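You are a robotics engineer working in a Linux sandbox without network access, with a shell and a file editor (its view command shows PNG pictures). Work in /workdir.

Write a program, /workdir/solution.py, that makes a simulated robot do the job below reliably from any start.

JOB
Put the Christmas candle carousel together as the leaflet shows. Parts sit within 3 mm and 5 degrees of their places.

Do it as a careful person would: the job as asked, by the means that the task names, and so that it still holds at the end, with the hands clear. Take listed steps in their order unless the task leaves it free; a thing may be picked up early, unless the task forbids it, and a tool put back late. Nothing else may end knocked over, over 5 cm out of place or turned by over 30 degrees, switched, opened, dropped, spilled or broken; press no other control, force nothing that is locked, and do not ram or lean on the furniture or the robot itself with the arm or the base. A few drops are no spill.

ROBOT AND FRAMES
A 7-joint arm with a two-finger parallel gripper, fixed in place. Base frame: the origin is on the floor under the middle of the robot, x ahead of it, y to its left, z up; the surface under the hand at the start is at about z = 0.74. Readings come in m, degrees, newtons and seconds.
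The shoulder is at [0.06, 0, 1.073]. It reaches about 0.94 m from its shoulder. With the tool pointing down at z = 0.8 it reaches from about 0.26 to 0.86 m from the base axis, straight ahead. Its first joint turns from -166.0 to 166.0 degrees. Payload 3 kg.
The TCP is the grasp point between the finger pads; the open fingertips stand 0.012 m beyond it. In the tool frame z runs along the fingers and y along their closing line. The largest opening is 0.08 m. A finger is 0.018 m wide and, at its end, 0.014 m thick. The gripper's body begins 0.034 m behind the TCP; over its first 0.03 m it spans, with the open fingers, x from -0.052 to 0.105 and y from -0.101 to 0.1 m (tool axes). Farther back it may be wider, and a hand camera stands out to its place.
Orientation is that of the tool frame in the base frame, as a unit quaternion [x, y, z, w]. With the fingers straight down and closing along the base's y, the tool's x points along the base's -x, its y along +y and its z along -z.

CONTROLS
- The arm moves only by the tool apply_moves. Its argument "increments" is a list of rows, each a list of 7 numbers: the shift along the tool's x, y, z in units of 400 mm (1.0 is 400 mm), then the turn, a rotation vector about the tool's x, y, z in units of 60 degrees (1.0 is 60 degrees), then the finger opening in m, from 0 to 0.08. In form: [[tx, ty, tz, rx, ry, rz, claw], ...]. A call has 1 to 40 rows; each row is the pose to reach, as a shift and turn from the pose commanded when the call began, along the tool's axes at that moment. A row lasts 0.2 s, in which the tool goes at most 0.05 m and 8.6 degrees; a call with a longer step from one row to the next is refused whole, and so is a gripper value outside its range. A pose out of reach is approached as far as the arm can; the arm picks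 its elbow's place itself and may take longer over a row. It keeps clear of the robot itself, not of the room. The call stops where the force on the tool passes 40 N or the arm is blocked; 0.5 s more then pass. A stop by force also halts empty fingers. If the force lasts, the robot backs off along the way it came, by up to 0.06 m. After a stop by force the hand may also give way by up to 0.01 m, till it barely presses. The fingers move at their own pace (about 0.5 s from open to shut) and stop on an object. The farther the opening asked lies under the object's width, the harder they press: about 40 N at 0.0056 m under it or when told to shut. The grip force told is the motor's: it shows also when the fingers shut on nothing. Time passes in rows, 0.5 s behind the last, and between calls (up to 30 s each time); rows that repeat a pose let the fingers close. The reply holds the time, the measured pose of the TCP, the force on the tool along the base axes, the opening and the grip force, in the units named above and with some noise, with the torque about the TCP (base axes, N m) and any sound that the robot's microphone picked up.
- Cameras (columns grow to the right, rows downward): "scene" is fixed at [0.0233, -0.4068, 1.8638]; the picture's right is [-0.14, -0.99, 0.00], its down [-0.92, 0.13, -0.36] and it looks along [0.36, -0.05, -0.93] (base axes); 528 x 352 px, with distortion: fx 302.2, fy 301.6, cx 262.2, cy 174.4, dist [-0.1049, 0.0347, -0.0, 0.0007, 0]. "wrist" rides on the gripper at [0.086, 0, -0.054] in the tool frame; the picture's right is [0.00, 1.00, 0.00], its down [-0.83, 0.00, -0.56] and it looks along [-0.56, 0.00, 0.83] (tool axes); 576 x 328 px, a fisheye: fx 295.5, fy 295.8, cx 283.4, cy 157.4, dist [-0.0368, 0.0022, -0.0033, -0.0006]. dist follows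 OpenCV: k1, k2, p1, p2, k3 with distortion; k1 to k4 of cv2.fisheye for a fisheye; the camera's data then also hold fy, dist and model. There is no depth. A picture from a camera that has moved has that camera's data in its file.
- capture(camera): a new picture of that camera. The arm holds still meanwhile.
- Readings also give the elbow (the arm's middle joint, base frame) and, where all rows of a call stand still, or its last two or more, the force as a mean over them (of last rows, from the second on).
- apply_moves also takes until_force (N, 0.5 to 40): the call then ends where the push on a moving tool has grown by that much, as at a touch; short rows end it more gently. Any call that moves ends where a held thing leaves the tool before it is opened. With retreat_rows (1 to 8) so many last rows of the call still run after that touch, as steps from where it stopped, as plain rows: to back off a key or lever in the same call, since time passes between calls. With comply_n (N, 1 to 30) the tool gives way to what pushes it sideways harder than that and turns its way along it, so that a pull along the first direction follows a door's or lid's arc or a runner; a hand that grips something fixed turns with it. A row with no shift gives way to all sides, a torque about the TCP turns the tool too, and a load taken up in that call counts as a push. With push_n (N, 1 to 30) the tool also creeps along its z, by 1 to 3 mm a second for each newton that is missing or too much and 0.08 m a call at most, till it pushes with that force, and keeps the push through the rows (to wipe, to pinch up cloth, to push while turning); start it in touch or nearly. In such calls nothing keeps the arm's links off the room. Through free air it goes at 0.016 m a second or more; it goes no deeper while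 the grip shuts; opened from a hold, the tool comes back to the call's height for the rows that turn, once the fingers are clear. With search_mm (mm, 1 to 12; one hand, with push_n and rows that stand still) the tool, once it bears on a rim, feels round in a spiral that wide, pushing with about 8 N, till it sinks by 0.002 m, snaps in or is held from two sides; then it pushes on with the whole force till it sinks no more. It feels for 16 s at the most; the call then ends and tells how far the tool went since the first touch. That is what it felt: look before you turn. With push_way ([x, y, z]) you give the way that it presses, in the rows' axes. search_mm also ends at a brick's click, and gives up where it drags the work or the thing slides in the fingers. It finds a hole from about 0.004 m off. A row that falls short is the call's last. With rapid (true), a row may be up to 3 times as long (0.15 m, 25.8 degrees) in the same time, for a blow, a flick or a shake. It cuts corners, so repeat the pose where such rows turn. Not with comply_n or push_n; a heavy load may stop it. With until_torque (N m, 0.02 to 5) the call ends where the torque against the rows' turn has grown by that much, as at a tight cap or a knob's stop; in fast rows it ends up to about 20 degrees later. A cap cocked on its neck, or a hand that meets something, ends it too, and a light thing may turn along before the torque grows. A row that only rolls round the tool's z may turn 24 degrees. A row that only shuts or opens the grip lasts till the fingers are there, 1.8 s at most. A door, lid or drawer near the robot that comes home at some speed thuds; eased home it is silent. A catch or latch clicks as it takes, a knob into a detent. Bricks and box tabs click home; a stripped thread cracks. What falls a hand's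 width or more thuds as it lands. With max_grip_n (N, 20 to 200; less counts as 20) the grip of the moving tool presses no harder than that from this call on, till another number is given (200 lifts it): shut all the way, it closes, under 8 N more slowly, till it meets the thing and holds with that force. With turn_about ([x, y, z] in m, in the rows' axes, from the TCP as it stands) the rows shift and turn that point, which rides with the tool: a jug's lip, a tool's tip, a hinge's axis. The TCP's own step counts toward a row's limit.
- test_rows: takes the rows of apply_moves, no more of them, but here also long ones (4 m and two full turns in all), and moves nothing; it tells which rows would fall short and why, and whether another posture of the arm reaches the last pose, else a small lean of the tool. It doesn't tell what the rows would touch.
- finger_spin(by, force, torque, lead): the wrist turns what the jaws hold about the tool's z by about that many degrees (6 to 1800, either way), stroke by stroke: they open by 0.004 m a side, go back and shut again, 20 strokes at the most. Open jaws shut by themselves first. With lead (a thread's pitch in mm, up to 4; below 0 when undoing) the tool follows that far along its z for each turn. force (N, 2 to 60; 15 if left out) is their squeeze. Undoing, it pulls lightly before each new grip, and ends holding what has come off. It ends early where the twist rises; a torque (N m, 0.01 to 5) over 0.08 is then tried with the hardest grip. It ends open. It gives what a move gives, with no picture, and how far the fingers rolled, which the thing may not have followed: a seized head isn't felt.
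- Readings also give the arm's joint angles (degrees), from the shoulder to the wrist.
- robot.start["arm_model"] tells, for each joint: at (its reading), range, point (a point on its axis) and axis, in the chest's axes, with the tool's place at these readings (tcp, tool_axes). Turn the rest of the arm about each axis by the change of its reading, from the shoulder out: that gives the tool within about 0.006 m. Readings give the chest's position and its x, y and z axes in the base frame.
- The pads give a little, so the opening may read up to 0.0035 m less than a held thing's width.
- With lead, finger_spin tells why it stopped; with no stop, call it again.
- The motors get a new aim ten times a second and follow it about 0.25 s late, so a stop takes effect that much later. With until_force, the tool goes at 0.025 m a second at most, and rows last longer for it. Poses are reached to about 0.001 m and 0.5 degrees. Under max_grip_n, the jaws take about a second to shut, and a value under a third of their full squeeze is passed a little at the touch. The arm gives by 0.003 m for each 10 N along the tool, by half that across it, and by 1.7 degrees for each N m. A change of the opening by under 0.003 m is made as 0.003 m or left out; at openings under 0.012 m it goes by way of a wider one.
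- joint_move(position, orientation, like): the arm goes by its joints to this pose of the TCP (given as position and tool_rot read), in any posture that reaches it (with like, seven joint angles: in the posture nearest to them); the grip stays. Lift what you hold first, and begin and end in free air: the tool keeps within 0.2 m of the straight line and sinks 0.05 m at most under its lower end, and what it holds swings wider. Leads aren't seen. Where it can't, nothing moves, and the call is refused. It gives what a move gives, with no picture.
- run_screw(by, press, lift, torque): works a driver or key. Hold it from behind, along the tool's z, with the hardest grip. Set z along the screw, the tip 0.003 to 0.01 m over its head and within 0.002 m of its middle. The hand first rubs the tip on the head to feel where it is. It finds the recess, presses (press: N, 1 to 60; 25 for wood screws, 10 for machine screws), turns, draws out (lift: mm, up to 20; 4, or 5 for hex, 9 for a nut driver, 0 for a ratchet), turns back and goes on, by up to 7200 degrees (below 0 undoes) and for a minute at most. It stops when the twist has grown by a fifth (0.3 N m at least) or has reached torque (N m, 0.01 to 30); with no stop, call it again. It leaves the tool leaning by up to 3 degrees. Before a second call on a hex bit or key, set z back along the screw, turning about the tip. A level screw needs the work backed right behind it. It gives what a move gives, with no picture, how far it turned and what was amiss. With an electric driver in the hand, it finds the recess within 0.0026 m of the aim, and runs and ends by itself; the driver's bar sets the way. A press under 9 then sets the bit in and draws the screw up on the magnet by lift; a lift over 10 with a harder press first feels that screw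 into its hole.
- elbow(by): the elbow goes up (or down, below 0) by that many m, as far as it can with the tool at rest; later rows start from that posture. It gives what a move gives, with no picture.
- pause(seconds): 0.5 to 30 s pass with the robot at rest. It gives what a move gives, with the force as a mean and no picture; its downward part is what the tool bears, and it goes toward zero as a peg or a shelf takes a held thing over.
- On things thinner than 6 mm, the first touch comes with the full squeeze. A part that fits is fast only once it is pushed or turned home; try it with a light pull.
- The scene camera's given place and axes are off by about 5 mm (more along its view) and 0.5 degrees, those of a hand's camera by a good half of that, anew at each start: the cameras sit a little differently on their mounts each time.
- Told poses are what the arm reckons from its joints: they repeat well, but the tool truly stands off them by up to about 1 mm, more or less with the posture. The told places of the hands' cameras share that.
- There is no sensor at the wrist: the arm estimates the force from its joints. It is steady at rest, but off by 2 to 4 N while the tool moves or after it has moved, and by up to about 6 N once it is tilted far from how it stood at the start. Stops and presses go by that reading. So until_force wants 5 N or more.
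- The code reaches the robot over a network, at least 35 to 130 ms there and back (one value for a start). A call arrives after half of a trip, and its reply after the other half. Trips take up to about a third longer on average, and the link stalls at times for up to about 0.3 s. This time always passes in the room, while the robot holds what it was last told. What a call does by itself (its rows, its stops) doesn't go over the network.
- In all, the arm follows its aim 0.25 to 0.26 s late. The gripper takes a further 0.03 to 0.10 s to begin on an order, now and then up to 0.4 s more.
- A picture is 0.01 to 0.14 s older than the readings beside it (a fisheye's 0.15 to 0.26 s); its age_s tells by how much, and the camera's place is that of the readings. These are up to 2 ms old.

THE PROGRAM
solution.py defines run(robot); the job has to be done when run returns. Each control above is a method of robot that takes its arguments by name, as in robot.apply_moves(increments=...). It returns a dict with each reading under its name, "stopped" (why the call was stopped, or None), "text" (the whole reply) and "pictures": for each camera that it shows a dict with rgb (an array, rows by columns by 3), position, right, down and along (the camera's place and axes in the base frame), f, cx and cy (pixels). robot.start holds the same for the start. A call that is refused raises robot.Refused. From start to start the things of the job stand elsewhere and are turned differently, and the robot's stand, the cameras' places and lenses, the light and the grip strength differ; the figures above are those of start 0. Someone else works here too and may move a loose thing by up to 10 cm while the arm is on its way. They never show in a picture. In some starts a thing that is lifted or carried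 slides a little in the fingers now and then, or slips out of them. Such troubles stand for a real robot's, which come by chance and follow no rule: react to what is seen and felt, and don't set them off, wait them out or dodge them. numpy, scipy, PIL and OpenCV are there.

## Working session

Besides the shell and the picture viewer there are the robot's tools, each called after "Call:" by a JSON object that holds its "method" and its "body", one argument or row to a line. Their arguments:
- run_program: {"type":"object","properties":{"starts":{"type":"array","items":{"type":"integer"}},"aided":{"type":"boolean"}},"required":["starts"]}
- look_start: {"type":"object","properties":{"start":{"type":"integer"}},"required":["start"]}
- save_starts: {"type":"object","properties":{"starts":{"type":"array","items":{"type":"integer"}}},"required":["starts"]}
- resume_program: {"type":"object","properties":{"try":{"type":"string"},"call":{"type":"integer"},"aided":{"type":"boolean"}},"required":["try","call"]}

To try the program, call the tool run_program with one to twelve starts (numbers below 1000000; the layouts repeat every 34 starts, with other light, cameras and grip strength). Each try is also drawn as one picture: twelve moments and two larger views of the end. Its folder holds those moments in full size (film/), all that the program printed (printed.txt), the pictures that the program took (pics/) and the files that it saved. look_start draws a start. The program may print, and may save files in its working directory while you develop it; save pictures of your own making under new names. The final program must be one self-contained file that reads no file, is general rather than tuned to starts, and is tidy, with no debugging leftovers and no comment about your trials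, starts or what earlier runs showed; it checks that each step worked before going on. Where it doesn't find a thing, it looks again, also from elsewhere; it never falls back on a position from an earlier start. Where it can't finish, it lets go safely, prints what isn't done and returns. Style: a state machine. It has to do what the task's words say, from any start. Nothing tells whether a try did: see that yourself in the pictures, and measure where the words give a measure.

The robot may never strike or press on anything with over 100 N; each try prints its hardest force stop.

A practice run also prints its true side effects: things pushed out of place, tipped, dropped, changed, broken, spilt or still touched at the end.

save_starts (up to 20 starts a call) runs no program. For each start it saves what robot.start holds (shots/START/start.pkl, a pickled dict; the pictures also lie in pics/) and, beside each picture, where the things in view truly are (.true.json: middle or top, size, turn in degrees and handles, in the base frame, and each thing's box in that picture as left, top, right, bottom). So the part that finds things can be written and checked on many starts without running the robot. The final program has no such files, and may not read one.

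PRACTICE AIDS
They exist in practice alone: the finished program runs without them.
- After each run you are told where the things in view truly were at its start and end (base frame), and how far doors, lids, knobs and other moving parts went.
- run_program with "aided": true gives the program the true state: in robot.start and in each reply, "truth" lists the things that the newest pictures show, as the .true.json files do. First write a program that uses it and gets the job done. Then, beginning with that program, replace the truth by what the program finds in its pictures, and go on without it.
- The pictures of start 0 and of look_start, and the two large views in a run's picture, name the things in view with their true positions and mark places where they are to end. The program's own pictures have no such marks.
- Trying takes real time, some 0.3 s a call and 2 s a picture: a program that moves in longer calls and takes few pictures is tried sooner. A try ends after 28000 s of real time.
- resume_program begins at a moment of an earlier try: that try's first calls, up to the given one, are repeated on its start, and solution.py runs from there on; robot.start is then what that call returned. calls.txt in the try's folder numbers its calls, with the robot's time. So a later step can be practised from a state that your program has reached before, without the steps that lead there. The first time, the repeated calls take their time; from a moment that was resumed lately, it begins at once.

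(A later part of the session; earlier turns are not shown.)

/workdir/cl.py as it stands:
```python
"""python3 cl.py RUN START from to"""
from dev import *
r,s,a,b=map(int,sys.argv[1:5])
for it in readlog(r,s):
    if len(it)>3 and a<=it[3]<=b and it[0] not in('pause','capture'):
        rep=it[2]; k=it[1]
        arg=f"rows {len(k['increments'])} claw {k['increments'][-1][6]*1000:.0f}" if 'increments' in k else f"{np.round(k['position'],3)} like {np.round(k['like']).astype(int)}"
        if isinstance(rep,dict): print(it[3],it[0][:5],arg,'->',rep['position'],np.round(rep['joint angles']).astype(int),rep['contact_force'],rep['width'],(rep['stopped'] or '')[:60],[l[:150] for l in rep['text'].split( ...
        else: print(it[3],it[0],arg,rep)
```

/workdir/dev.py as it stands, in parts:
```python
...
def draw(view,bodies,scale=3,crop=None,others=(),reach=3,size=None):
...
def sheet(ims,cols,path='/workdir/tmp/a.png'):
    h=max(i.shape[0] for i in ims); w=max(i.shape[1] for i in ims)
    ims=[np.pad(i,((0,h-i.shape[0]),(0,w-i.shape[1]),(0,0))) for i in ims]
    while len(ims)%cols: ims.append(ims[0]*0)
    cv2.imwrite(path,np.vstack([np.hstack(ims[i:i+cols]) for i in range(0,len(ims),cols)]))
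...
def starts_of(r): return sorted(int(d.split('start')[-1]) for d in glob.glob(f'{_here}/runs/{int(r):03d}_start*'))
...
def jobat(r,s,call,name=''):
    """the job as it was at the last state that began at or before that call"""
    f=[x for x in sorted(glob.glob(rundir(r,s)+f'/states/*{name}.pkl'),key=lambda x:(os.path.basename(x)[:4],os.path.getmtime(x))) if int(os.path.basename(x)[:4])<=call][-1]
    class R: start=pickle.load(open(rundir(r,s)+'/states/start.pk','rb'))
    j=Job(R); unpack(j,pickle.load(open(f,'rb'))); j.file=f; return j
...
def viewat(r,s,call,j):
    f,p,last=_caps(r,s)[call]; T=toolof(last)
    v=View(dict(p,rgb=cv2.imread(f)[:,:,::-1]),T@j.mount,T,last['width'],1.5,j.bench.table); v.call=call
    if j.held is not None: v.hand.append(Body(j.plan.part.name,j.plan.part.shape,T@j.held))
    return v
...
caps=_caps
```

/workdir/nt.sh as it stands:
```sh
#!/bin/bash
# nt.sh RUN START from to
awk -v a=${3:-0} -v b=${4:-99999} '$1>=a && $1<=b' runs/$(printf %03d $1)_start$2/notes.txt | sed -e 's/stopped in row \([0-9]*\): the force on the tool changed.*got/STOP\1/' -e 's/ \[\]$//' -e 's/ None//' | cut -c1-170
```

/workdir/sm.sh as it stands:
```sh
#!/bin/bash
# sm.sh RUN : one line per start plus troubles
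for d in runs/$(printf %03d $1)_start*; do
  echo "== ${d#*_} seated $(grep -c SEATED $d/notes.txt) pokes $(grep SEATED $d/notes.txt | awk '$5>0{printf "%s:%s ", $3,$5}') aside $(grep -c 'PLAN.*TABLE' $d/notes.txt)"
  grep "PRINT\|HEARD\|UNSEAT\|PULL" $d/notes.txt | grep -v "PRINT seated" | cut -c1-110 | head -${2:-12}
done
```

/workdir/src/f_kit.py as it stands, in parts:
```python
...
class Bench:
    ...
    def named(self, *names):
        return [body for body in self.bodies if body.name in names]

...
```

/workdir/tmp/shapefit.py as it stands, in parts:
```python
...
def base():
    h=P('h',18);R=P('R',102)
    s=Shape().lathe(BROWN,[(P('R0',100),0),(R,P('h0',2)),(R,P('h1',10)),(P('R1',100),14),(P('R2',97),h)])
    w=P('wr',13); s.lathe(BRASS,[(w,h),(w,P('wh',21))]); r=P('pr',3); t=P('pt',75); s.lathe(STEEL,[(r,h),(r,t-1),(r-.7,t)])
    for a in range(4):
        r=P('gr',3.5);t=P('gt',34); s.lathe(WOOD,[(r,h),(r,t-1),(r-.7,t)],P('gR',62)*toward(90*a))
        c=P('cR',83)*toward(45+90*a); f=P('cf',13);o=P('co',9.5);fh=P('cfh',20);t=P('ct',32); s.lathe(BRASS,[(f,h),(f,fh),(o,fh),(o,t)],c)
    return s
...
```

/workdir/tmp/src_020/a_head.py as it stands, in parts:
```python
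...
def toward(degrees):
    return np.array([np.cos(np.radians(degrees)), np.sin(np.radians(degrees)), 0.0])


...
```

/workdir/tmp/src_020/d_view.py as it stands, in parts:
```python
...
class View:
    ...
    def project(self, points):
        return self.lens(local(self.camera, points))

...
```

Call:
{"method": "run_program", "body": {
  "starts": [22,23,24,26,27,29,30,31,32,35,43,55]
}}

```text
start 22: the program ran to its end; ended at 1162 s after 667 calls; force stops 0; side effects: none; picture: runs/023_start22/film.png
truly, at the start (base frame, m): carousel base middle [0.451, 0.373, 0.777], turned -36.0 degrees; carousel turntable middle [0.508, 0.148, 0.814], turned -91.0 degrees; snowman figure middle [0.611, 0.011, 0.766], turned -34.0 degrees; carol singer figure middle [0.336, 0.21, 0.769], turned 139.0 degrees; carol singer figure middle [0.719, -0.029, 0.769], turned -15.0 degrees; carousel post middle [0.626, 0.262, 0.805], turned -11.0 degrees; small candle middle [0.615, 0.207, 0.782], turned -11.0 degrees; carousel post middle [0.675, 0.252, 0.805], turned -11.0 degrees; small candle middle [0.664, 0.197, 0.782], turned -11.0 degrees; carousel post middle [0.724, 0.242, 0.805], turned -11.0 degrees; small candle middle [0.713, 0.187, 0.782], turned -11.0 degrees; carousel post middle [0.773, 0.232, 0.805], turned -11.0 degrees; small candle middle [0.762, 0.177, 0.782], turned -11.0 degrees; carousel cross middle [0.099, 0.509, 0.745], turned -58.0 degrees; fan hub middle [0.253, 0.25, 0.751], turned 74.0 degrees; fan vane middle [0.259, 0.805, 0.747], turned -170.0 degrees
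truly, at the end (base frame, m): carousel base middle [0.451, 0.373, 0.777], turned -36.0 degrees; carousel turntable middle [0.451, 0.373, 0.836], turned 145.0 degrees; snowman figure middle [0.464, 0.346, 0.794], turned -100.0 degrees; carol singer figure middle [0.468, 0.398, 0.797], turned -167.0 degrees; carousel post middle [0.389, 0.364, 0.817], turned 120.0 degrees; small candle middle [0.402, 0.306, 0.794], turned -152.0 degrees; carousel post middle [0.46, 0.312, 0.817], turned -77.0 degrees; small candle middle [0.384, 0.422, 0.794], turned 129.0 degrees; carousel post middle [0.442, 0.435, 0.817], turned 46.0 degrees; carousel post middle [0.512, 0.383, 0.817], turned 16.0 degrees; carousel cross middle [0.451, 0.373, 0.868], turned -126.0 degrees; fan hub middle [0.451, 0.373, 0.908], turned 52.0 degrees; fan vane middle [0.515, 0.365, 0.919], turned -8.0 degrees; fan vane middle [0.491, 0.425, 0.919], turned 52.0 degrees; fan vane middle [0.411, 0.322, 0.919], turned -128.0 degrees; fan vane middle [0.386, 0.382, 0.919], turned 172.0 degrees
seated 20 real 1706 cpu 183

start 23: the program ran to its end; ended at 1098 s after 640 calls; force stops 0; side effects: none; picture: runs/023_start23/film.png
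truly, at the start (base frame, m): carousel base middle [0.449, 0.307, 0.777], turned -45.0 degrees; carousel turntable middle [0.362, 0.145, 0.814], turned 145.0 degrees; snowman figure middle [0.752, 0.299, 0.766], turned 72.0 degrees; carol singer figure middle [0.462, 0.127, 0.769], turned 131.0 degrees; carol singer figure middle [0.7, -0.075, 0.769], turned 18.0 degrees; carousel post middle [0.633, 0.268, 0.805], turned -42.0 degrees; small candle middle [0.595, 0.226, 0.782], turned -42.0 degrees; carousel post middle [0.67, 0.234, 0.805], turned -42.0 degrees; small candle middle [0.633, 0.193, 0.782], turned -42.0 degrees; carousel post middle [0.707, 0.201, 0.805], turned -42.0 degrees; small candle middle [0.67, 0.159, 0.782], turned -42.0 degrees; carousel post middle [0.745, 0.168, 0.805], turned -42.0 degrees; small candle middle [0.707, 0.126, 0.782], turned -42.0 degrees; carousel cross middle [0.039, 0.511, 0.745], turned -63.0 degrees; fan vane middle [0.194, 0.65, 0.762], turned 45.0 degrees; fan vane middle [0.232, 0.612, 0.762], turned 45.0 degrees
truly, at the end (base frame, m): carousel base middle [0.449, 0.308, 0.777], turned -45.0 degrees; carousel turntable middle [0.449, 0.307, 0.836], turned 30.0 degrees; snowman figure middle [0.464, 0.333, 0.794], turned 3.0 degrees; carol singer figure middle [0.464, 0.281, 0.797], turned 58.0 degrees; carousel post middle [0.387, 0.307, 0.817], turned 150.0 degrees; small candle middle [0.39, 0.249, 0.794], turned -6.0 degrees; carousel post middle [0.449, 0.245, 0.817], turned -105.0 degrees; small candle middle [0.39, 0.367, 0.794], turned -81.0 degrees; carousel post middle [0.512, 0.308, 0.817], turned -68.0 degrees; carousel post middle [0.449, 0.37, 0.817], turned 25.0 degrees; small candle middle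 [0.507, 0.249, 0.794], turned -73.0 degrees; carousel cross middle [0.449, 0.307, 0.868], turned -135.0 degrees; fan hub middle [0.449, 0.308, 0.908], turned -134.0 degrees; fan vane middle [0.467, 0.245, 0.919], turned -74.0 degrees; fan vane middle [0.386, 0.323, 0.919], turned 166.0 degrees; fan vane middle [0.494, 0.354, 0.919], turned 46.0 degrees
seated 20 real 1717 cpu 194

start 24: the program ran to its end; ended at 1301 s after 763 calls; force stops 0; side effects: none; picture: runs/023_start24/film.png
truly, at the start (base frame, m): carousel base middle [0.639, 0.321, 0.777], turned -49.0 degrees; carousel turntable middle [0.609, 0.009, 0.814], turned 55.0 degrees; snowman figure middle [0.774, -0.179, 0.766], turned -95.0 degrees; carol singer figure middle [0.88, 0.142, 0.769], turned -64.0 degrees; carol singer figure middle [0.907, -0.002, 0.769], turned -179.0 degrees; carousel post middle [0.697, 0.154, 0.805], turned -45.0 degrees; small candle middle [0.658, 0.115, 0.782], turned -45.0 degrees; carousel post middle [0.733, 0.119, 0.805], turned -45.0 degrees; small candle middle [0.693, 0.079, 0.782], turned -45.0 degrees; carousel post middle [0.768, 0.084, 0.805], turned -45.0 degrees; small candle middle [0.729, 0.044, 0.782], turned -45.0 degrees; carousel post middle [0.804, 0.048, 0.805], turned -45.0 degrees; small candle middle [0.764, 0.009, 0.782], turned -45.0 degrees; carousel cross middle [0.148, 0.513, 0.745], turned 177.0 degrees; fan hub middle [0.312, 0.351, 0.751], turned 45.0 degrees; fan vane middle [0.195, 0.664, 0.747], turned 134.0 degrees
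truly, at the end (base frame, m): carousel base middle [0.639, 0.321, 0.777], turned -49.0 degrees; carousel turntable middle [0.639, 0.321, 0.836], turned 71.0 degrees; snowman figure middle [0.633, 0.351, 0.794], turned 110.0 degrees; carol singer figure middle [0.667, 0.312, 0.797], turned 150.0 degrees; carol singer figure middle [0.616, 0.302, 0.797], turned -150.0 degrees; carousel post middle [0.701, 0.317, 0.817], turned -26.0 degrees; small candle middle [0.702, 0.376, 0.794], turned 166.0 degrees; carousel post middle [0.577, 0.326, 0.817], turned 113.0 degrees; small candle middle [0.576, 0.267, 0.794], turned 179.0 degrees; carousel post middle [0.635, 0.259, 0.817], turned -100.0 degrees; small candle middle [0.584, 0.385, 0.794], turned 91.0 degrees; carousel post middle [0.643, 0.383, 0.817], turned 31.0 degrees; small candle middle [0.693, 0.259, 0.794], turned -78.0 degrees; carousel cross middle [0.639, 0.322, 0.868], turned 131.0 degrees; fan hub middle [0.639, 0.321, 0.908], turned 39.0 degrees; fan vane middle [0.588, 0.28, 0.919], turned -141.0 degrees
align: the snowman or its seat has turned
pick: stopped in row 6: the held thing left the tool; the commanded pose is now the measured one
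recover: the post has left the fingers
seated 20 real 1860 cpu 211

start 26: the program ran to its end; ended at 1488 s after 867 calls; force stops 1, the hardest at 40 N; side effects: none; picture: runs/023_start26/film.png
truly, at the start (base frame, m): carousel base middle [0.523, 0.319, 0.777], turned -44.0 degrees; carousel turntable middle [0.585, 0.087, 0.814], turned 149.0 degrees; snowman figure middle [0.624, -0.056, 0.766], turned 119.0 degrees; carol singer figure middle [0.847, 0.172, 0.769], turned 128.0 degrees; carol singer figure middle [0.475, 0.062, 0.769], turned -98.0 degrees; carousel post middle [0.682, 0.235, 0.805], turned -44.0 degrees; small candle middle [0.643, 0.195, 0.782], turned -44.0 degrees; carousel post middle [0.718, 0.201, 0.805], turned -44.0 degrees; small candle middle [0.679, 0.16, 0.782], turned -44.0 degrees; carousel post middle [0.754, 0.166, 0.805], turned -44.0 degrees; small candle middle [0.715, 0.126, 0.782], turned -44.0 degrees; carousel post middle [0.79, 0.131, 0.805], turned -44.0 degrees; small candle middle [0.751, 0.091, 0.782], turned -44.0 degrees; carousel cross middle [0.059, 0.522, 0.745], turned 147.0 degrees; fan hub middle [0.266, 0.329, 0.751], turned 176.0 degrees; fan vane middle [0.339, 0.628, 0.747], turned -23.0 degrees
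truly, at the end (base frame, m): carousel base middle [0.524, 0.319, 0.777], turned -44.0 degrees; carousel turntable middle [0.523, 0.319, 0.836], turned 2.0 degrees; snowman figure middle [0.524, 0.289, 0.794], turned 31.0 degrees; carol singer figure middle [0.548, 0.335, 0.797], turned 19.0 degrees; carol singer figure middle [0.497, 0.333, 0.797], turned 48.0 degrees; carousel post middle [0.461, 0.318, 0.817], turned 90.0 degrees; small candle middle [0.467, 0.259, 0.794], turned -179.0 degrees; carousel post middle [0.525, 0.257, 0.817], turned -94.0 degrees; small candle middle [0.464, 0.376, 0.794], turned 91.0 degrees; carousel post middle [0.522, 0.381, 0.817], turned 26.0 degrees; small candle middle [0.581, 0.379, 0.794], turned 14.0 degrees; carousel post middle [0.586, 0.32, 0.817], turned 5.0 degrees; carousel cross middle [0.524, 0.318, 0.868], turned 46.0 degrees; fan hub middle [0.523, 0.319, 0.908], turned 167.0 degrees; fan vane middle [0.504, 0.382, 0.919], turned 107.0 degrees; fan vane middle [0.542, 0.257, 0.919], turned -73.0 degrees
approach: stopped in row 6: the force on the tool changed by as much as was asked; the commanded pose now lies on the row's line, as far along as the tool got
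pick: the fingers missed the vane
seated 20 real 2180 cpu 255

start 27: the program ran to its end; ended at 1174 s after 686 calls; force stops 2, the hardest at 40 N; side effects: none; picture: runs/023_start27/film.png
truly, at the start (base frame, m): carousel base middle [0.419, 0.332, 0.777], turned -48.0 degrees; carousel turntable middle [0.473, 0.119, 0.814], turned -105.0 degrees; snowman figure middle [0.419, 0.04, 0.766], turned -139.0 degrees; carol singer figure middle [0.7, 0.284, 0.769], turned -93.0 degrees; carol singer figure middle [0.598, -0.094, 0.769], turned 80.0 degrees; carousel post middle [0.62, 0.245, 0.805], turned -55.0 degrees; small candle middle [0.574, 0.213, 0.782], turned -55.0 degrees; carousel post middle [0.648, 0.205, 0.805], turned -55.0 degrees; small candle middle [0.603, 0.172, 0.782], turned -55.0 degrees; carousel post middle [0.677, 0.164, 0.805], turned -55.0 degrees; small candle middle [0.631, 0.131, 0.782], turned -55.0 degrees; carousel post middle [0.706, 0.123, 0.805], turned -55.0 degrees; small candle middle [0.66, 0.091, 0.782], turned -55.0 degrees; carousel cross middle [0.026, 0.552, 0.745], turned 144.0 degrees; fan hub middle [0.523, 0.474, 0.751], turned 51.0 degrees; fan vane middle [0.198, 0.799, 0.747], turned 19.0 degrees
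truly, at the end (base frame, m): carousel base middle [0.419, 0.332, 0.777], turned -48.0 degrees; carousel turntable middle [0.419, 0.332, 0.836], turned 134.0 degrees; snowman figure middle [0.426, 0.303, 0.794], turned 125.0 degrees; carol singer figure middle [0.44, 0.353, 0.797], turned -26.0 degrees; carousel post middle [0.416, 0.27, 0.817], turned -144.0 degrees; small candle middle [0.357, 0.277, 0.794], turned 147.0 degrees; carousel post middle [0.357, 0.336, 0.817], turned 174.0 degrees; small candle middle [0.364, 0.394, 0.794], turned 92.0 degrees; carousel post middle [0.422, 0.394, 0.817], turned 15.0 degrees; carousel cross middle [0.419, 0.332, 0.868], turned 42.0 degrees; fan hub middle [0.419, 0.332, 0.908], turned -13.0 degrees; fan vane middle [0.438, 0.269, 0.919], turned -73.0 degrees; fan vane middle [0.483, 0.317, 0.919], turned -13.0 degrees; fan vane middle [0.464, 0.379, 0.919], turned 47.0 degrees; fan vane middle [0.356, 0.347, 0.919], turned 167.0 degrees; fan vane middle [0.374, 0.284, 0.919], turned -133.0 degrees
seated 20 real 1829 cpu 228

start 29: the program ran to its end; ended at 1335 s after 754 calls; force stops 0; side effects: none; picture: runs/023_start29/film.png
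truly, at the start (base frame, m): carousel base middle [0.413, 0.346, 0.777], turned -43.0 degrees; carousel turntable middle [0.468, 0.083, 0.814], turned 150.0 degrees; snowman figure middle [0.807, 0.112, 0.766], turned -20.0 degrees; carol singer figure middle [0.731, 0.243, 0.769], turned 150.0 degrees; carol singer figure middle [0.644, 0.059, 0.769], turned -175.0 degrees; carousel post middle [0.534, 0.254, 0.805], turned -40.0 degrees; small candle middle [0.498, 0.211, 0.782], turned -40.0 degrees; carousel post middle [0.573, 0.221, 0.805], turned -40.0 degrees; small candle middle [0.537, 0.178, 0.782], turned -40.0 degrees; carousel post middle [0.611, 0.189, 0.805], turned -40.0 degrees; small candle middle [0.575, 0.146, 0.782], turned -40.0 degrees; carousel post middle [0.649, 0.157, 0.805], turned -40.0 degrees; small candle middle [0.613, 0.114, 0.782], turned -40.0 degrees; carousel cross middle [0.096, 0.506, 0.745], turned -45.0 degrees; fan hub middle [0.459, 0.528, 0.751], turned 134.0 degrees; fan vane middle [0.279, 0.821, 0.747], turned -8.0 degrees
truly, at the end (base frame, m): carousel base middle [0.413, 0.346, 0.777], turned -43.0 degrees; carousel turntable middle [0.413, 0.346, 0.836], turned 2.0 degrees; carol singer figure middle [0.438, 0.362, 0.797], turned -137.0 degrees; carol singer figure middle [0.414, 0.316, 0.797], turned 120.0 degrees; carousel post middle [0.415, 0.284, 0.817], turned -103.0 degrees; small candle middle [0.356, 0.285, 0.794], turned -164.0 degrees; carousel post middle [0.351, 0.344, 0.817], turned 109.0 degrees; small candle middle [0.353, 0.403, 0.794], turned 82.0 degrees; carousel post middle [0.411, 0.408, 0.817], turned 28.0 degrees; small candle middle [0.47, 0.406, 0.794], turned 14.0 degrees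; carousel cross middle [0.413, 0.346, 0.868], turned -44.0 degrees; fan hub middle [0.413, 0.346, 0.908], turned 107.0 degrees; fan vane middle [0.432, 0.284, 0.919], turned -73.0 degrees; fan vane middle [0.394, 0.408, 0.919], turned 107.0 degrees; fan vane middle [0.457, 0.394, 0.919], turned 47.0 degrees; fan vane middle [0.476, 0.331, 0.919], turned -13.0 degrees
seated 20 real 1984 cpu 217

start 30: the program ran to its end; ended at 1089 s after 655 calls; force stops 0; side effects: none; picture: runs/023_start30/film.png
truly, at the start (base frame, m): carousel base middle [0.431, 0.331, 0.777], turned 147.0 degrees; carousel turntable middle [0.666, -0.056, 0.814], turned -36.0 degrees; snowman figure middle [0.735, 0.304, 0.766], turned 171.0 degrees; carol singer figure middle [0.464, 0.038, 0.769], turned -179.0 degrees; carol singer figure middle [0.497, 0.171, 0.769], turned 153.0 degrees; carousel post middle [0.609, 0.26, 0.805], turned -46.0 degrees; small candle middle [0.568, 0.222, 0.782], turned -46.0 degrees; carousel post middle [0.643, 0.224, 0.805], turned -46.0 degrees; small candle middle [0.603, 0.185, 0.782], turned -46.0 degrees; carousel post middle [0.678, 0.188, 0.805], turned -46.0 degrees; small candle middle [0.637, 0.149, 0.782], turned -46.0 degrees; carousel post middle [0.712, 0.152, 0.805], turned -46.0 degrees; small candle middle [0.672, 0.113, 0.782], turned -46.0 degrees; carousel cross middle [0.14, 0.406, 0.745], turned 71.0 degrees; fan hub middle [0.35, 0.163, 0.751], turned -82.0 degrees; fan vane middle [0.154, 0.692, 0.762], turned 45.0 degrees
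truly, at the end (base frame, m): carousel base middle [0.431, 0.331, 0.777], turned 147.0 degrees; carousel turntable middle [0.431, 0.331, 0.836], turned -108.0 degrees; carol singer figure middle [0.437, 0.302, 0.797], turned 92.0 degrees; carol singer figure middle [0.453, 0.351, 0.797], turned -69.0 degrees; carousel post middle [0.37, 0.318, 0.817], turned -26.0 degrees; small candle middle [0.386, 0.261, 0.794], turned -3.0 degrees; carousel post middle [0.444, 0.27, 0.817], turned -78.0 degrees; small candle middle [0.361, 0.376, 0.794], turned 105.0 degrees; carousel post middle [0.418, 0.392, 0.817], turned 31.0 degrees; small candle middle [0.501, 0.287, 0.794], turned -73.0 degrees; carousel post middle [0.492, 0.344, 0.817], turned 6.0 degrees; small candle middle [0.476, 0.401, 0.794], turned 12.0 degrees; carousel cross middle [0.432, 0.331, 0.868], turned -33.0 degrees; fan hub middle [0.431, 0.331, 0.908], turned -76.0 degrees; fan vane middle [0.478, 0.376, 0.919], turned 44.0 degrees; fan vane middle [0.368, 0.349, 0.919], turned 164.0 degrees
seated 20 real 1729 cpu 188

start 31: the program ran to its end; ended at 1333 s after 767 calls; force stops 1, the hardest at 52 N; side effects: none; picture: runs/023_start31/film.png
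truly, at the start (base frame, m): carousel base middle [0.517, 0.266, 0.777], turned -41.0 degrees; carousel turntable middle [0.47, 0.039, 0.814], turned -76.0 degrees; snowman figure middle [0.59, -0.102, 0.766], turned -166.0 degrees; carol singer figure middle [0.748, 0.235, 0.769], turned -67.0 degrees; carol singer figure middle [0.613, -0.059, 0.769], turned 37.0 degrees; carousel post middle [0.668, 0.118, 0.805], turned -58.0 degrees; small candle middle [0.62, 0.089, 0.782], turned -58.0 degrees; carousel post middle [0.694, 0.076, 0.805], turned -58.0 degrees; small candle middle [0.646, 0.046, 0.782], turned -58.0 degrees; carousel post middle [0.72, 0.033, 0.805], turned -58.0 degrees; small candle middle [0.673, 0.004, 0.782], turned -58.0 degrees; carousel post middle [0.747, -0.009, 0.805], turned -58.0 degrees; small candle middle [0.699, -0.039, 0.782], turned -58.0 degrees; carousel cross middle [0.182, 0.439, 0.745], turned -25.0 degrees; fan hub middle [0.228, 0.315, 0.751], turned 131.0 degrees; fan vane middle [0.266, 0.762, 0.747], turned -157.0 degrees
truly, at the end (base frame, m): carousel base middle [0.517, 0.266, 0.777], turned -41.0 degrees; carousel turntable middle [0.518, 0.266, 0.836], turned 145.0 degrees; snowman figure middle [0.535, 0.291, 0.794], turned -57.0 degrees; carol singer figure middle [0.53, 0.239, 0.797], turned 68.0 degrees; carousel post middle [0.455, 0.263, 0.817], turned 88.0 degrees; small candle middle [0.463, 0.204, 0.794], turned 173.0 degrees; carousel post middle [0.522, 0.204, 0.817], turned -93.0 degrees; small candle middle [0.455, 0.321, 0.794], turned 105.0 degrees; carousel post middle [0.514, 0.328, 0.817], turned 24.0 degrees; carousel post middle [0.579, 0.271, 0.817], turned -57.0 degrees; small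 candle middle [0.572, 0.329, 0.794], turned 13.0 degrees; carousel cross middle [0.518, 0.266, 0.868], turned -131.0 degrees; fan hub middle [0.518, 0.266, 0.908], turned 104.0 degrees; fan vane middle [0.581, 0.248, 0.919], turned -16.0 degrees; fan vane middle [0.471, 0.221, 0.919], turned -136.0 degrees; fan vane middle [0.502, 0.329, 0.919], turned 104.0 degrees
align: the singer or its seat has turned
approach: the force on the tool passed its limit at 52 N (the readings are from after the stop); the commanded pose is now the measured one
seated 20 real 2004 cpu 216

start 32: the program ran to its end; ended at 1284 s after 770 calls; force stops 1, the hardest at 40 N; side effects: none; picture: runs/023_start32/film.png
truly, at the start (base frame, m): carousel base middle [0.481, 0.282, 0.777], turned -44.0 degrees; carousel turntable middle [0.574, 0.063, 0.814], turned 149.0 degrees; snowman figure middle [0.675, -0.024, 0.766], turned -90.0 degrees; carol singer figure middle [0.79, -0.07, 0.769], turned 108.0 degrees; carol singer figure middle [0.704, -0.143, 0.769], turned -20.0 degrees; carousel post middle [0.68, 0.227, 0.805], turned -52.0 degrees; small candle middle [0.637, 0.192, 0.782], turned -52.0 degrees; carousel post middle [0.711, 0.187, 0.805], turned -52.0 degrees; small candle middle [0.668, 0.153, 0.782], turned -52.0 degrees; carousel post middle [0.743, 0.148, 0.805], turned -52.0 degrees; small candle middle [0.699, 0.113, 0.782], turned -52.0 degrees; carousel post middle [0.774, 0.109, 0.805], turned -52.0 degrees; small candle middle [0.73, 0.074, 0.782], turned -52.0 degrees; carousel cross middle [0.159, 0.406, 0.745], turned -121.0 degrees; fan hub middle [0.399, 0.127, 0.751], turned -57.0 degrees; fan vane middle [0.27,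 0.436, 0.747], turned -52.0 degrees
truly, at the end (base frame, m): carousel base middle [0.481, 0.282, 0.777], turned -44.0 degrees; carousel turntable middle [0.481, 0.282, 0.836], turned 2.0 degrees; snowman figure middle [0.482, 0.251, 0.794], turned -141.0 degrees; carol singer figure middle [0.506, 0.297, 0.797], turned -138.0 degrees; carol singer figure middle [0.455, 0.296, 0.797], turned -179.0 degrees; carousel post middle [0.419, 0.28, 0.817], turned 79.0 degrees; small candle middle [0.421, 0.339, 0.794], turned 52.0 degrees; carousel post middle [0.483, 0.22, 0.817], turned -92.0 degrees; small candle middle [0.424, 0.222, 0.794], turned -174.0 degrees; carousel post middle [0.48, 0.344, 0.817], turned 27.0 degrees; carousel post middle [0.543, 0.283, 0.817], turned -9.0 degrees; carousel cross middle [0.481, 0.281, 0.868], turned 136.0 degrees; fan hub middle [0.481, 0.282, 0.908], turned -74.0 degrees; fan vane middle [0.436, 0.235, 0.919], turned -134.0 degrees; fan vane middle [0.527, 0.329, 0.919], turned 46.0 degrees; fan vane middle [0.544, 0.266, 0.919], turned -14.0 degrees
seated 20 real 1957 cpu 208

start 35: the program ran to its end; ended at 1580 s after 1029 calls; force stops 2, the hardest at 48 N; side effects: none; picture: runs/023_start35/film.png
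truly, at the start (base frame, m): carousel base middle [0.351, 0.281, 0.777], turned -46.0 degrees; carousel turntable middle [0.725, 0.03, 0.814], turned -8.0 degrees; snowman figure middle [0.763, 0.206, 0.766], turned -141.0 degrees; carol singer figure middle [0.536, 0.111, 0.769], turned 160.0 degrees; carol singer figure middle [0.483, 0.131, 0.769], turned 127.0 degrees; carousel post middle [0.605, 0.291, 0.805], turned -50.0 degrees; small candle middle [0.562, 0.254, 0.782], turned -50.0 degrees; carousel post middle [0.637, 0.253, 0.805], turned -50.0 degrees; small candle middle [0.594, 0.216, 0.782], turned -50.0 degrees; carousel post middle [0.669, 0.214, 0.805], turned -50.0 degrees; small candle middle [0.626, 0.178, 0.782], turned -50.0 degrees; carousel post middle [0.702, 0.176, 0.805], turned -50.0 degrees; small candle middle [0.659, 0.14, 0.782], turned -50.0 degrees; carousel cross middle [0.062, 0.609, 0.745], turned -149.0 degrees; fan hub middle [0.242, 0.5, 0.751], turned -40.0 degrees; fan vane middle [0.097, 0.47, 0.747], turned -159.0 degrees
truly, at the end (base frame, m): carousel base middle [0.373, 0.302, 0.777], turned -46.0 degrees; carousel turntable middle [0.373, 0.302, 0.836], turned -90.0 degrees; snowman figure middle [0.388, 0.328, 0.794], turned -39.0 degrees; carol singer figure middle [0.387, 0.276, 0.797], turned 74.0 degrees; carousel post middle [0.372, 0.24, 0.817], turned -134.0 degrees; small candle middle [0.312, 0.244, 0.794], turned -31.0 degrees; carousel post middle [0.31, 0.303, 0.817], turned 175.0 degrees; small candle middle [0.315, 0.362, 0.794], turned -65.0 degrees; carousel post middle [0.374, 0.364, 0.817], turned 14.0 degrees; small candle middle [0.432, 0.36, 0.794], turned 16.0 degrees; carousel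 cross middle [0.373, 0.302, 0.868], turned 134.0 degrees; fan hub middle [0.373, 0.302, 0.908], turned -76.0 degrees; fan vane middle [0.325, 0.257, 0.919], turned -136.0 degrees; fan vane middle [0.31, 0.32, 0.919], turned 164.0 degrees; fan vane middle [0.388, 0.239, 0.919], turned -76.0 degrees; fan vane middle [0.357, 0.366, 0.919], turned 104.0 degrees
align: stopped in row 3: the force on the tool passed its limit at 45 N (the readings are from after the stop); the commanded pose is now the measured one
push: the candle does not go in
align: stopped in row 3: the force on the tool passed its limit at 48 N (the readings are from after the stop); the commanded pose is now the measured one
carry: stopped in row 6: the held thing left the tool; the commanded pose is now the measured one
recover: the vane has left the fingers
seated 20 real 2392 cpu 253

start 43: the program ran to its end; ended at 1351 s after 785 calls; force stops 1, the hardest at 44 N; side effects: none; picture: runs/023_start43/film.png
truly, at the start (base frame, m): carousel base middle [0.324, -0.463, 0.777], turned -54.0 degrees; carousel turntable middle [0.117, -0.346, 0.814], turned 64.0 degrees; snowman figure middle [0.041, -0.51, 0.766], turned -23.0 degrees; carol singer figure middle [0.225, -0.631, 0.769], turned 177.0 degrees; carol singer figure middle [0.185, -0.676, 0.769], turned 169.0 degrees; carousel post middle [0.164, -0.585, 0.805], turned -142.0 degrees; small candle middle [0.13, -0.541, 0.782], turned -142.0 degrees; carousel post middle [0.124, -0.616, 0.805], turned -142.0 degrees; small candle middle [0.09, -0.572, 0.782], turned -142.0 degrees; carousel post middle [0.085, -0.646, 0.805], turned -142.0 degrees; small candle middle [0.051, -0.602, 0.782], turned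 -142.0 degrees; carousel post middle [0.045, -0.677, 0.805], turned -142.0 degrees; small candle middle [0.011, -0.633, 0.782], turned -142.0 degrees; carousel cross middle [0.413, -0.056, 0.745], turned 43.0 degrees; fan hub middle [0.332, -0.125, 0.751], turned -29.0 degrees; fan vane middle [0.573, 0.01, 0.747], turned 106.0 degrees
truly, at the end (base frame, m): carousel base middle [0.325, -0.463, 0.777], turned -54.0 degrees; carousel turntable middle [0.324, -0.463, 0.836], turned -68.0 degrees; snowman figure middle [0.296, -0.474, 0.794], turned -16.0 degrees; carol singer figure middle [0.348, -0.481, 0.797], turned 131.0 degrees; carousel post middle [0.334, -0.401, 0.817], turned -7.0 degrees; small candle middle [0.391, -0.413, 0.794], turned 170.0 degrees; carousel post middle [0.263, -0.454, 0.817], turned 163.0 degrees; small candle middle [0.276, -0.396, 0.794], turned 99.0 degrees; carousel post middle [0.386, -0.472, 0.817], turned -18.0 degrees; small candle middle [0.258, -0.512, 0.794], turned 171.0 degrees; small candle middle [0.374, -0.529, 0.794], turned -87.0 degrees; carousel cross middle [0.325, -0.463, 0.868], turned -54.0 degrees; fan hub middle [0.324, -0.463, 0.908], turned -55.0 degrees; fan vane middle [0.389, -0.457, 0.919], turned 5.0 degrees; fan vane middle [0.362, -0.516, 0.919], turned -55.0 degrees; fan vane middle [0.259, -0.468, 0.919], turned -175.0 degrees
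seated 20 real 1921 cpu 195

start 55: the program ran to its end; ended at 1292 s after 741 calls; force stops 0; side effects: none; picture: runs/023_start55/film.png
truly, at the start (base frame, m): carousel base middle [0.414, 0.343, 0.777], turned -45.0 degrees; carousel turntable middle [0.452, 0.117, 0.814], turned 71.0 degrees; snowman figure middle [0.557, 0.042, 0.766], turned 25.0 degrees; carol singer figure middle [0.694, 0.015, 0.769], turned -35.0 degrees; carol singer figure middle [0.733, 0.384, 0.769], turned 95.0 degrees; carousel post middle [0.552, 0.242, 0.805], turned -41.0 degrees; small candle middle [0.515, 0.2, 0.782], turned -41.0 degrees; carousel post middle [0.589, 0.209, 0.805], turned -41.0 degrees; small candle middle [0.552, 0.167, 0.782], turned -41.0 degrees; carousel post middle [0.627, 0.176, 0.805], turned -41.0 degrees; small candle middle [0.59, 0.134, 0.782], turned -41.0 degrees; carousel post middle [0.664, 0.143, 0.805], turned -41.0 degrees; small candle middle [0.627, 0.101, 0.782], turned -41.0 degrees; carousel cross middle [0.078, 0.547, 0.745], turned -27.0 degrees; fan hub middle [0.251, 0.286, 0.751], turned -129.0 degrees; fan vane middle [0.154, 0.691, 0.762], turned 45.0 degrees
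truly, at the end (base frame, m): carousel base middle [0.414, 0.343, 0.777], turned -45.0 degrees; carousel turntable middle [0.414, 0.343, 0.836], turned -90.0 degrees; snowman figure middle [0.429, 0.368, 0.794], turned 170.0 degrees; carol singer figure middle [0.384, 0.342, 0.797], turned 142.0 degrees; carol singer figure middle [0.429, 0.317, 0.797], turned 99.0 degrees; carousel post middle [0.414, 0.28, 0.817], turned -113.0 degrees; small candle middle [0.356, 0.284, 0.794], turned -180.0 degrees; carousel post middle [0.352, 0.343, 0.817], turned 117.0 degrees; small candle middle [0.356, 0.401, 0.794], turned 79.0 degrees; carousel post middle [0.414, 0.405, 0.817], turned 25.0 degrees; small candle middle [0.472, 0.284, 0.794], turned -83.0 degrees; carousel post middle [0.476, 0.343, 0.817], turned -11.0 degrees; small candle middle [0.472, 0.401, 0.794], turned 20.0 degrees; carousel cross middle [0.414, 0.342, 0.868], turned -135.0 degrees; fan hub middle [0.414, 0.343, 0.908], turned -133.0 degrees; fan vane middle [0.351, 0.358, 0.919], turned 167.0 degrees
seated 20 real 1828 cpu 204
```

```bash
cd /workdir; ./sm.sh 23; ls runs/023_start22 runs/023_start22/film
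```

```text
== start22 seated 20 pokes vane:1  aside 1
== start23 seated 20 pokes candle:1  aside 0
== start24 seated 20 pokes snowman:4  aside 2
75 PRINT align: the snowman or its seat has turned
253 PRINT pick: stopped in row 6: the held thing left the tool; the commanded pose is now the measured one
254 PRINT recover: the post has left the fingers
== start26 seated 20 pokes vane:4 vane:4  aside 4
743 PRINT approach: stopped in row 6: the force on the tool changed by as much as was asked; the commanded pos
763 PRINT pick: the fingers missed the vane
== start27 seated 20 pokes vane:2 vane:1  aside 1
== start29 seated 20 pokes vane:2  aside 3
== start30 seated 20 pokes vane:1 vane:2  aside 0
== start31 seated 20 pokes candle:1 vane:4  aside 2
105 PRINT align: the singer or its seat has turned
691 PRINT approach: the force on the tool passed its limit at 52 N (the readings are from after the stop); the
== start32 seated 20 pokes vane:2 vane:8  aside 2
== start35 seated 20 pokes singer:2 vane:4 vane:4  aside 4
29 PULL [23.28 22.47 -0.00]
420 PRINT align: stopped in row 3: the force on the tool passed its limit at 45 N (the readings are from after
513 PRINT push: the candle does not go in
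532 PRINT align: stopped in row 3: the force on the tool passed its limit at 48 N (the readings are from after
742 HEARD ['heard: thud']
742 PRINT carry: stopped in row 6: the held thing left the tool; the commanded pose is now the measured one
743 PRINT recover: the vane has left the fingers
== start43 seated 20 pokes candle:2 vane:1  aside 4
== start55 seated 20 pokes  aside 3
runs/023_start22:
calls.txt
film
film.png
log.pkl
notes.txt
pics
printed.txt
solution.py
states

runs/023_start22/film:
00_0s.png
01_64s.png
02_105s.png
03_136s.png
04_200s.png
05_279s.png
06_389s.png
07_541s.png
08_742s.png
09_869s.png
10_1017s.png
11_1162s.png
```

```bash
cd /workdir && cat > ends.py <<'E'
"""python3 ends.py RUN : the two last wrist pictures of each start, cropped round the carousel"""
from dev import *
r=int(sys.argv[1]); ims=[]
for s in starts_of(r):
    j=jobat(r,s,9999); cs=sorted(caps(r,s))[-2:]; base=j.bench.named('base')[0]; j.held=None
    for c in cs:
        v=viewat(r,s,c,j); pts=np.array([base.position+0.125*toward(a)+h*Z for a in range(0,360,30) for h in (0,0.18)]); px=v.project(pts)
        lo,hi=px.min(0),px.max(0); m=(lo+hi)/2; h=(hi-lo).max()/2
        im=draw(v,[],300/(2*h),(*(m-h),*(m+h))); cv2.putText(im,str(s),(4,18),0,0.6,(0,255,255),2); ims.append(im)
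sheet(ims,6)
E
python3 ends.py 23
```

```text
(no output)
```

View /workdir/tmp/a.png

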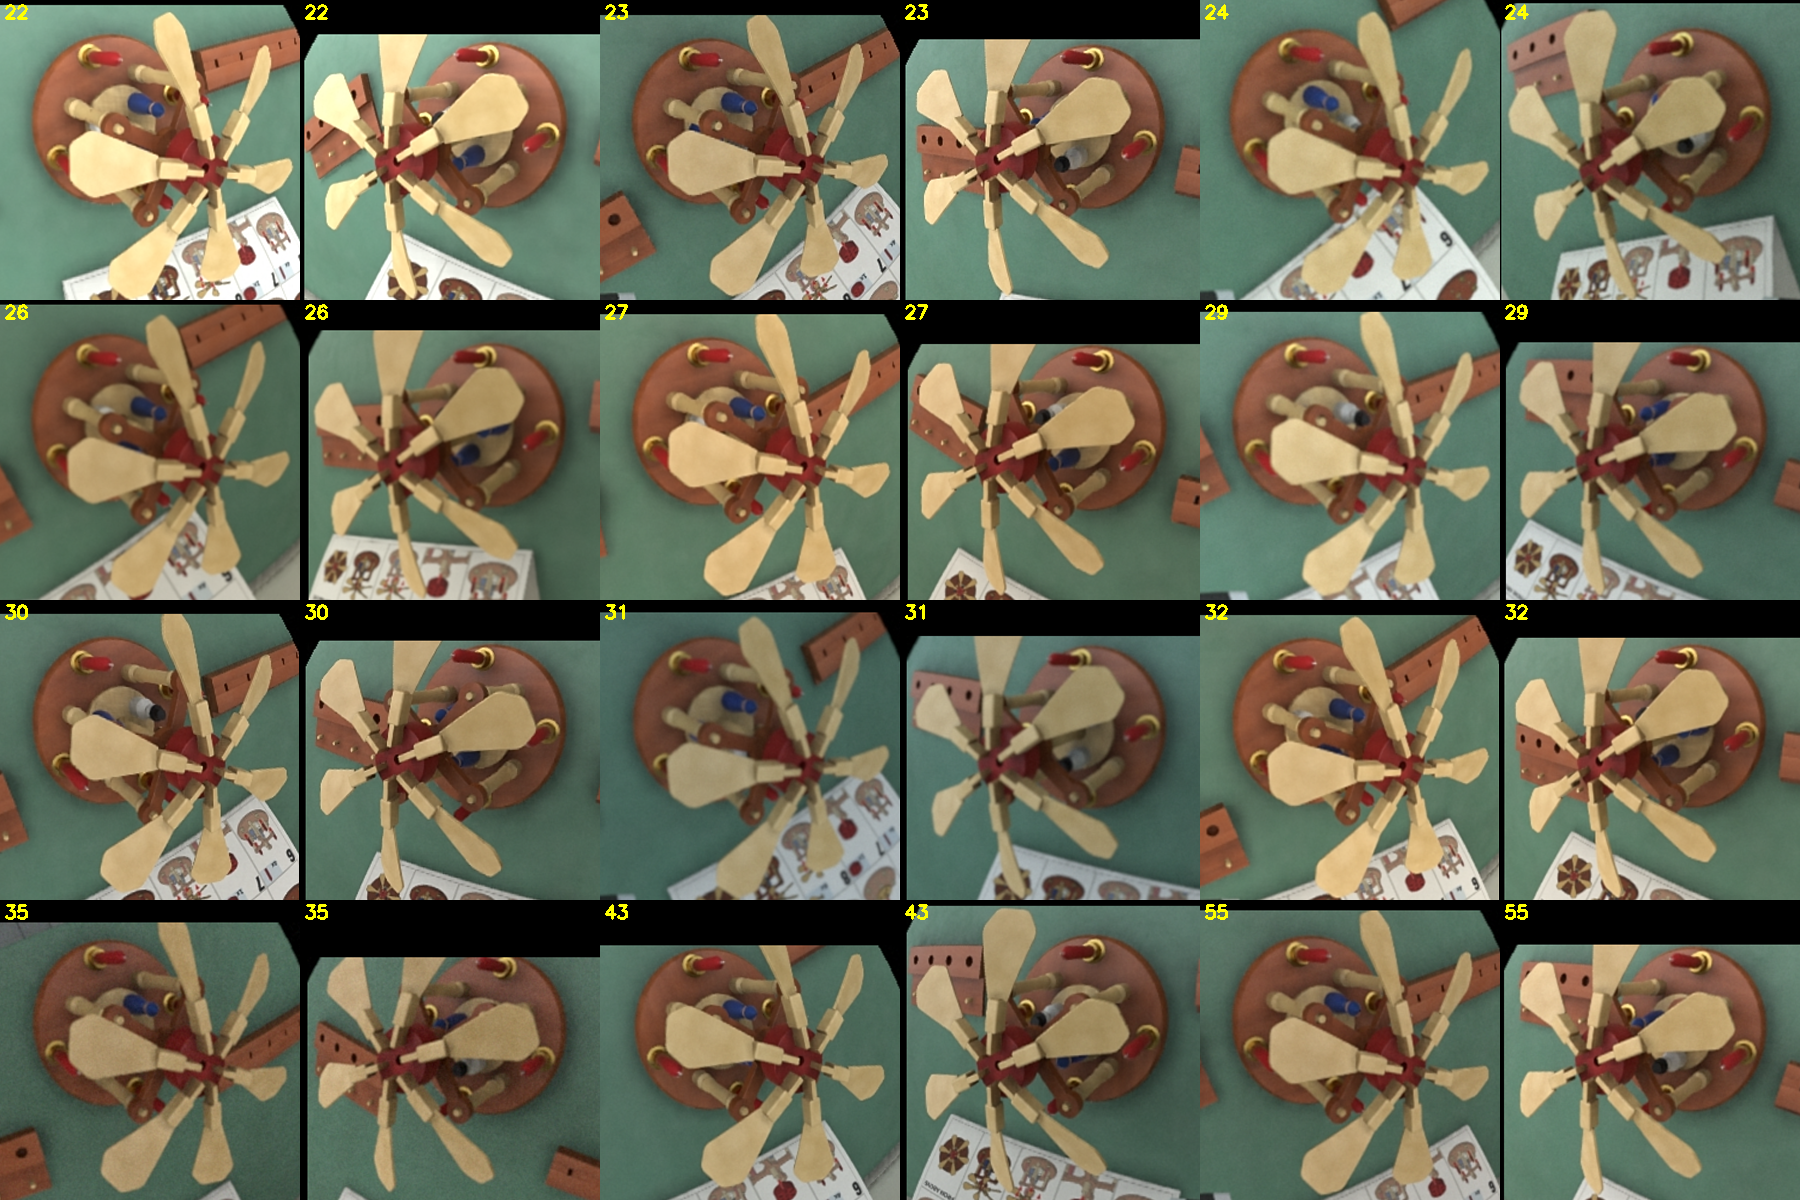

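```bash
cd /workdir && ./nt.sh 23 35 400 450 | grep -v "locate" ; echo ...;  ./nt.sh 23 35 505 600 | grep -v "locate\|confirm"; python3 cl.py 23 35 414 421; echo; ./nt.sh 23 31 660 705 | grep -v "locate\|confirm"; python3 cl.py 23 31 684 693
```

```text
407 grasp 13.90 [-0.51 0.24 0.05] [-0.03 0.10 0.06] [-0.35 1.18 2.03]
410 hold [0.35 0.11 -0.27] [0.66 0.00 0.37] [0.28 0.37 0.37 0.39 0.00] foot [0.36 -0.62 -0.28] 12.10
416 hold [1.59 -0.20 2.60] [0.09 0.00 0.01] [0.37 0.50 0.49 0.42 0.00] foot [1.59 -0.28 2.60] 12.10
419 hold [-1.85 0.17 -2.37] [-1.69 -0.01 -0.93] [0.20 0.51 0.51 0.52 0.00] foot [-1.85 2.06 -2.37] 12.30
420 PRINT align: stopped in row 3: the force on the tool passed its limit at 45 N (the readings are from after the stop); the commanded pose is now the measured one
429 confirm cross [0.46 0.39 0.21] [0.19 -0.29 -0.09] 0.75 0.75 False
429 confirm candle [0.57 -0.81 -1.34] [-0.71 -0.58 -0.00] 0.86 0.85 False
429 confirm candle [-0.07 0.33 -0.01] [0.06 -0.75 -0.00] 0.86 0.86 False
431 hold [1.03 0.05 1.42] [-2.46 0.01 -0.88] [0.20 0.67 0.69 0.66 0.00] foot [1.07 2.53 1.32] 12.40
431 PLAN candle [0.225 0.416 1.120] 0.95 seat [1.03 -0.72 55.94] lean -29.81 roll 0.00 [70 8 -7 143 -42 45 -36]
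435 hold [0.00 -0.00 0.00] [0.00 0.00 0.00] [0.58 0.57 0.62 0.58 0.00] foot [0.00 -0.00 0.00] 12.40
438 hold [0.00 -0.00 0.00] [-0.00 -0.00 -0.00] [0.39 0.39 0.42 0.37 0.00] foot [0.00 0.00 0.00] 12.40
440 lower 6 [0.12 0.24 18.73] [-0.80 -1.00 0.50] True
443 hold [-0.00 0.00 -0.00] [0.00 -0.00 -0.00] [0.44 0.43 0.48 0.46 0.00] foot [-0.00 0.00 -0.00] 12.40
446 hold [0.00 -0.00 0.00] [0.00 -0.00 0.00] [0.49 0.48 0.47 0.45 0.00] foot [0.00 -0.00 0.00] 12.40
448 lower 6 [-0.10 0.18 18.36] [-1.00 0.20 -0.30] True
...
507 hold [-0.00 0.00 0.00] [0.00 0.00 -0.00] [0.28 0.25 0.36 0.36 0.00] foot [0.00 0.00 -0.00] 12.40
510 hold [-0.00 0.00 0.00] [0.00 -0.00 -0.00] [0.35 0.36 0.39 0.28 0.00] foot [-0.00 0.00 0.00] 12.40
512 lower 6 [1.71 -2.41 19.93] [-0.60 -0.60 -0.70] True
513 PRINT push: the candle does not go in
524 hold [2.04 0.22 2.67] [-0.10 0.01 0.16] [0.54 0.60 0.64 0.67 0.00] foot [2.04 0.23 2.67] 12.40
524 PLAN candle [0.225 0.402 1.119] 1.12 seat [1.65 -1.13 56.31] lean -29.85 roll 0.00 [69 6 -8 145 -49 40 -46]
528 hold [-0.60 0.06 -0.67] [0.20 -0.00 -0.06] [0.48 0.59 0.57 0.56 0.00] foot [-0.60 -0.09 -0.67] 12.40
531 hold [-2.65 -0.60 -3.46] [-0.30 -0.01 -0.26] [0.20 0.46 0.51 0.47 0.00] foot [-2.66 -0.22 -3.47] 12.40
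532 PRINT align: stopped in row 3: the force on the tool passed its limit at 48 N (the readings are from after the stop); the commanded pose is now the measured one
566 missing {'candle': 1}
568 hold [1.43 0.54 1.98] [-1.16 0.01 -0.34] [0.20 0.63 0.63 0.57 0.00] foot [1.45 1.64 1.95] 12.60
568 PLAN candle [0.333 0.449 1.114] 0.03 TABLE [-0.63 0.20 55.37] lean -29.84 roll 0.00 [91 40 -0 91 -2 80 2]
572 hold [0.00 0.00 -0.00] [0.00 0.00 0.00] [0.58 0.58 0.58 0.51 0.00] foot [0.00 -0.00 0.00] 12.60
574 lower 6 [-0.85 3.15 18.23] [0.40 0.90 0.60] True
583 missing {'candle': 1}
583 found [(array([0.06043781, 0.59066649, 0.77622953]), array([ 0., -0., -9.]))]
583 PLAN candle [0.060 0.591 0.776] 1.53 seat [0.00 0.00 55.00] lean -0.00 roll 0.00 [90 25 0 119 -0 36 -6] [66 4 -11 149 2 27 99]
593 grasp 13.80 [-0.40 0.35 -0.30] [-0.08 -0.09 -0.26] [-0.160 0.780 0.750]
596 hold [0.07 0.02 -0.12] [0.44 -0.00 -0.00] [0.74 0.88 0.89 0.83 0.00] foot [0.07 -0.39 -0.13] 13.80
414 apply rows 3 claw 0 -> [0.3153, 0.3623, 0.8722] [ 47  12  16 135 -33  57 -32] [0.6, 0.0, 0.2] 0.0121  []
417 apply rows 6 claw 0 -> [0.3145, 0.368, 0.8507] [ 47  16  15 134 -35  55 -30] [-0.4, -0.8, 32.3] 0.0123  []
420 apply rows 3 claw 0 -> [0.3156, 0.3657, 0.8482] [ 48  15  15 135 -38  53 -27] [-0.8, 0.0, -0.4] 0.0124 stopped in row 3: the force on the tool passed its limit at  []

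665 grasp 11.60 [-0.32 0.00 0.05] [-0.05 0.03 0.20] [0.51 0.53 0.62]
668 hold [-0.18 -0.07 -1.99] [0.94 1.57 0.20] [0.56 0.64 0.63 0.64 0.00] foot [0.19 -0.21 -2.59] 11.60
674 hold [-0.23 0.34 -0.13] [-0.36 1.10 0.07] [0.46 0.80 0.80 0.80 0.00] foot [-0.02 0.44 -0.55] 11.60
677 hold [0.07 0.14 0.20] [0.03 -1.14 -0.44] [0.75 0.78 0.80 0.78 0.00] foot [-0.15 -0.03 0.63] 11.60
679 lower 6 [0.12 0.11 7.98] [0.40 2.10 2.20] False
680 lower 7 [0.12 0.91 -0.92] [-3.00 1.10 6.90] False
684 SEATED vane pokes 0 -53.82
684 PLAN vane [0.277 0.249 0.747] 7.04 seat [22.00 0.00 15.80] lean -0.00 roll 14.00 [-52 34 61 163 -65 5 -144] [35 0 -9 130 -1 50 108]
685 route 0.62 4
691 PRINT approach: the force on the tool passed its limit at 52 N (the readings are from after the stop); the commanded pose is now the measured one
701 ROTOR turntable 5.68
701 PLAN vane [0.277 0.249 0.747] 6.19 TABLE [22.00 0.00 14.80] lean -9.99 roll 10.00 [28 5 9 158 61 31 -57] [89 32 0 110 0 63 -96]
685 apply rows 2 claw 22 -> [0.4829, 0.2817, 0.9888] [  39    0   -5  130    1   52 -127] [-0.1, 1.6, 0.7] 0.0216  []
686 joint [0.528 0.312 1.162] like [  39    0   -5  105    0   75 -127] -> [0.5284, 0.3125, 1.163] [  38    0   -4  105    0   75 -127] [-0.2, 0.7, 0.6] 0.0216  []
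687 joint [0.513 0.334 1.163] like [   2    0   35  105    0   75 -132] -> [0.5132, 0.3338, 1.1625] [  39    0   -2  105    0   75 -132] [-0.4, 0.8, -0.8] 0.0216  []
688 joint [0.497 0.354 1.163] like [ -34    0   73  105    0   75 -137] -> [0.4981, 0.354, 1.1627] [  40    0   -1  105    0   75 -137] [-1.5, 1.0, -0.7] 0.0216  []
689 joint [0.48  0.374 1.162] like [ -70    0  111  105    0   75 -142] -> [0.4804, 0.3738, 1.1628] [  41    0    1  105    0   75 -142] [0.5, 1.7, 0.5] 0.0216  []
690 joint [0.485 0.329 1.015] like [  24   10   16  113   -7   72 -142] -> [0.4853, 0.3293, 1.0148] [  24   10   16  112   -7   72 -142] [-0.9, 1.0, 1.2] 0.0216  []
691 joint [0.452 0.28  0.9  ] like [   6   20   32  120  -14   70 -142] -> [0.4636, 0.2961, 0.9355] [  11   17   28  117  -12   72 -142] [-1.3, 0.8, 8.1] 0.0216 the force on the tool passed its limit at 52 N (the readings []
693 apply rows 4 claw 27 -> [0.4629, 0.2965, 0.937] [  11   16   28  117  -12   72 -142] [0.0, -0.2, 2.3] 0.0268  []
```

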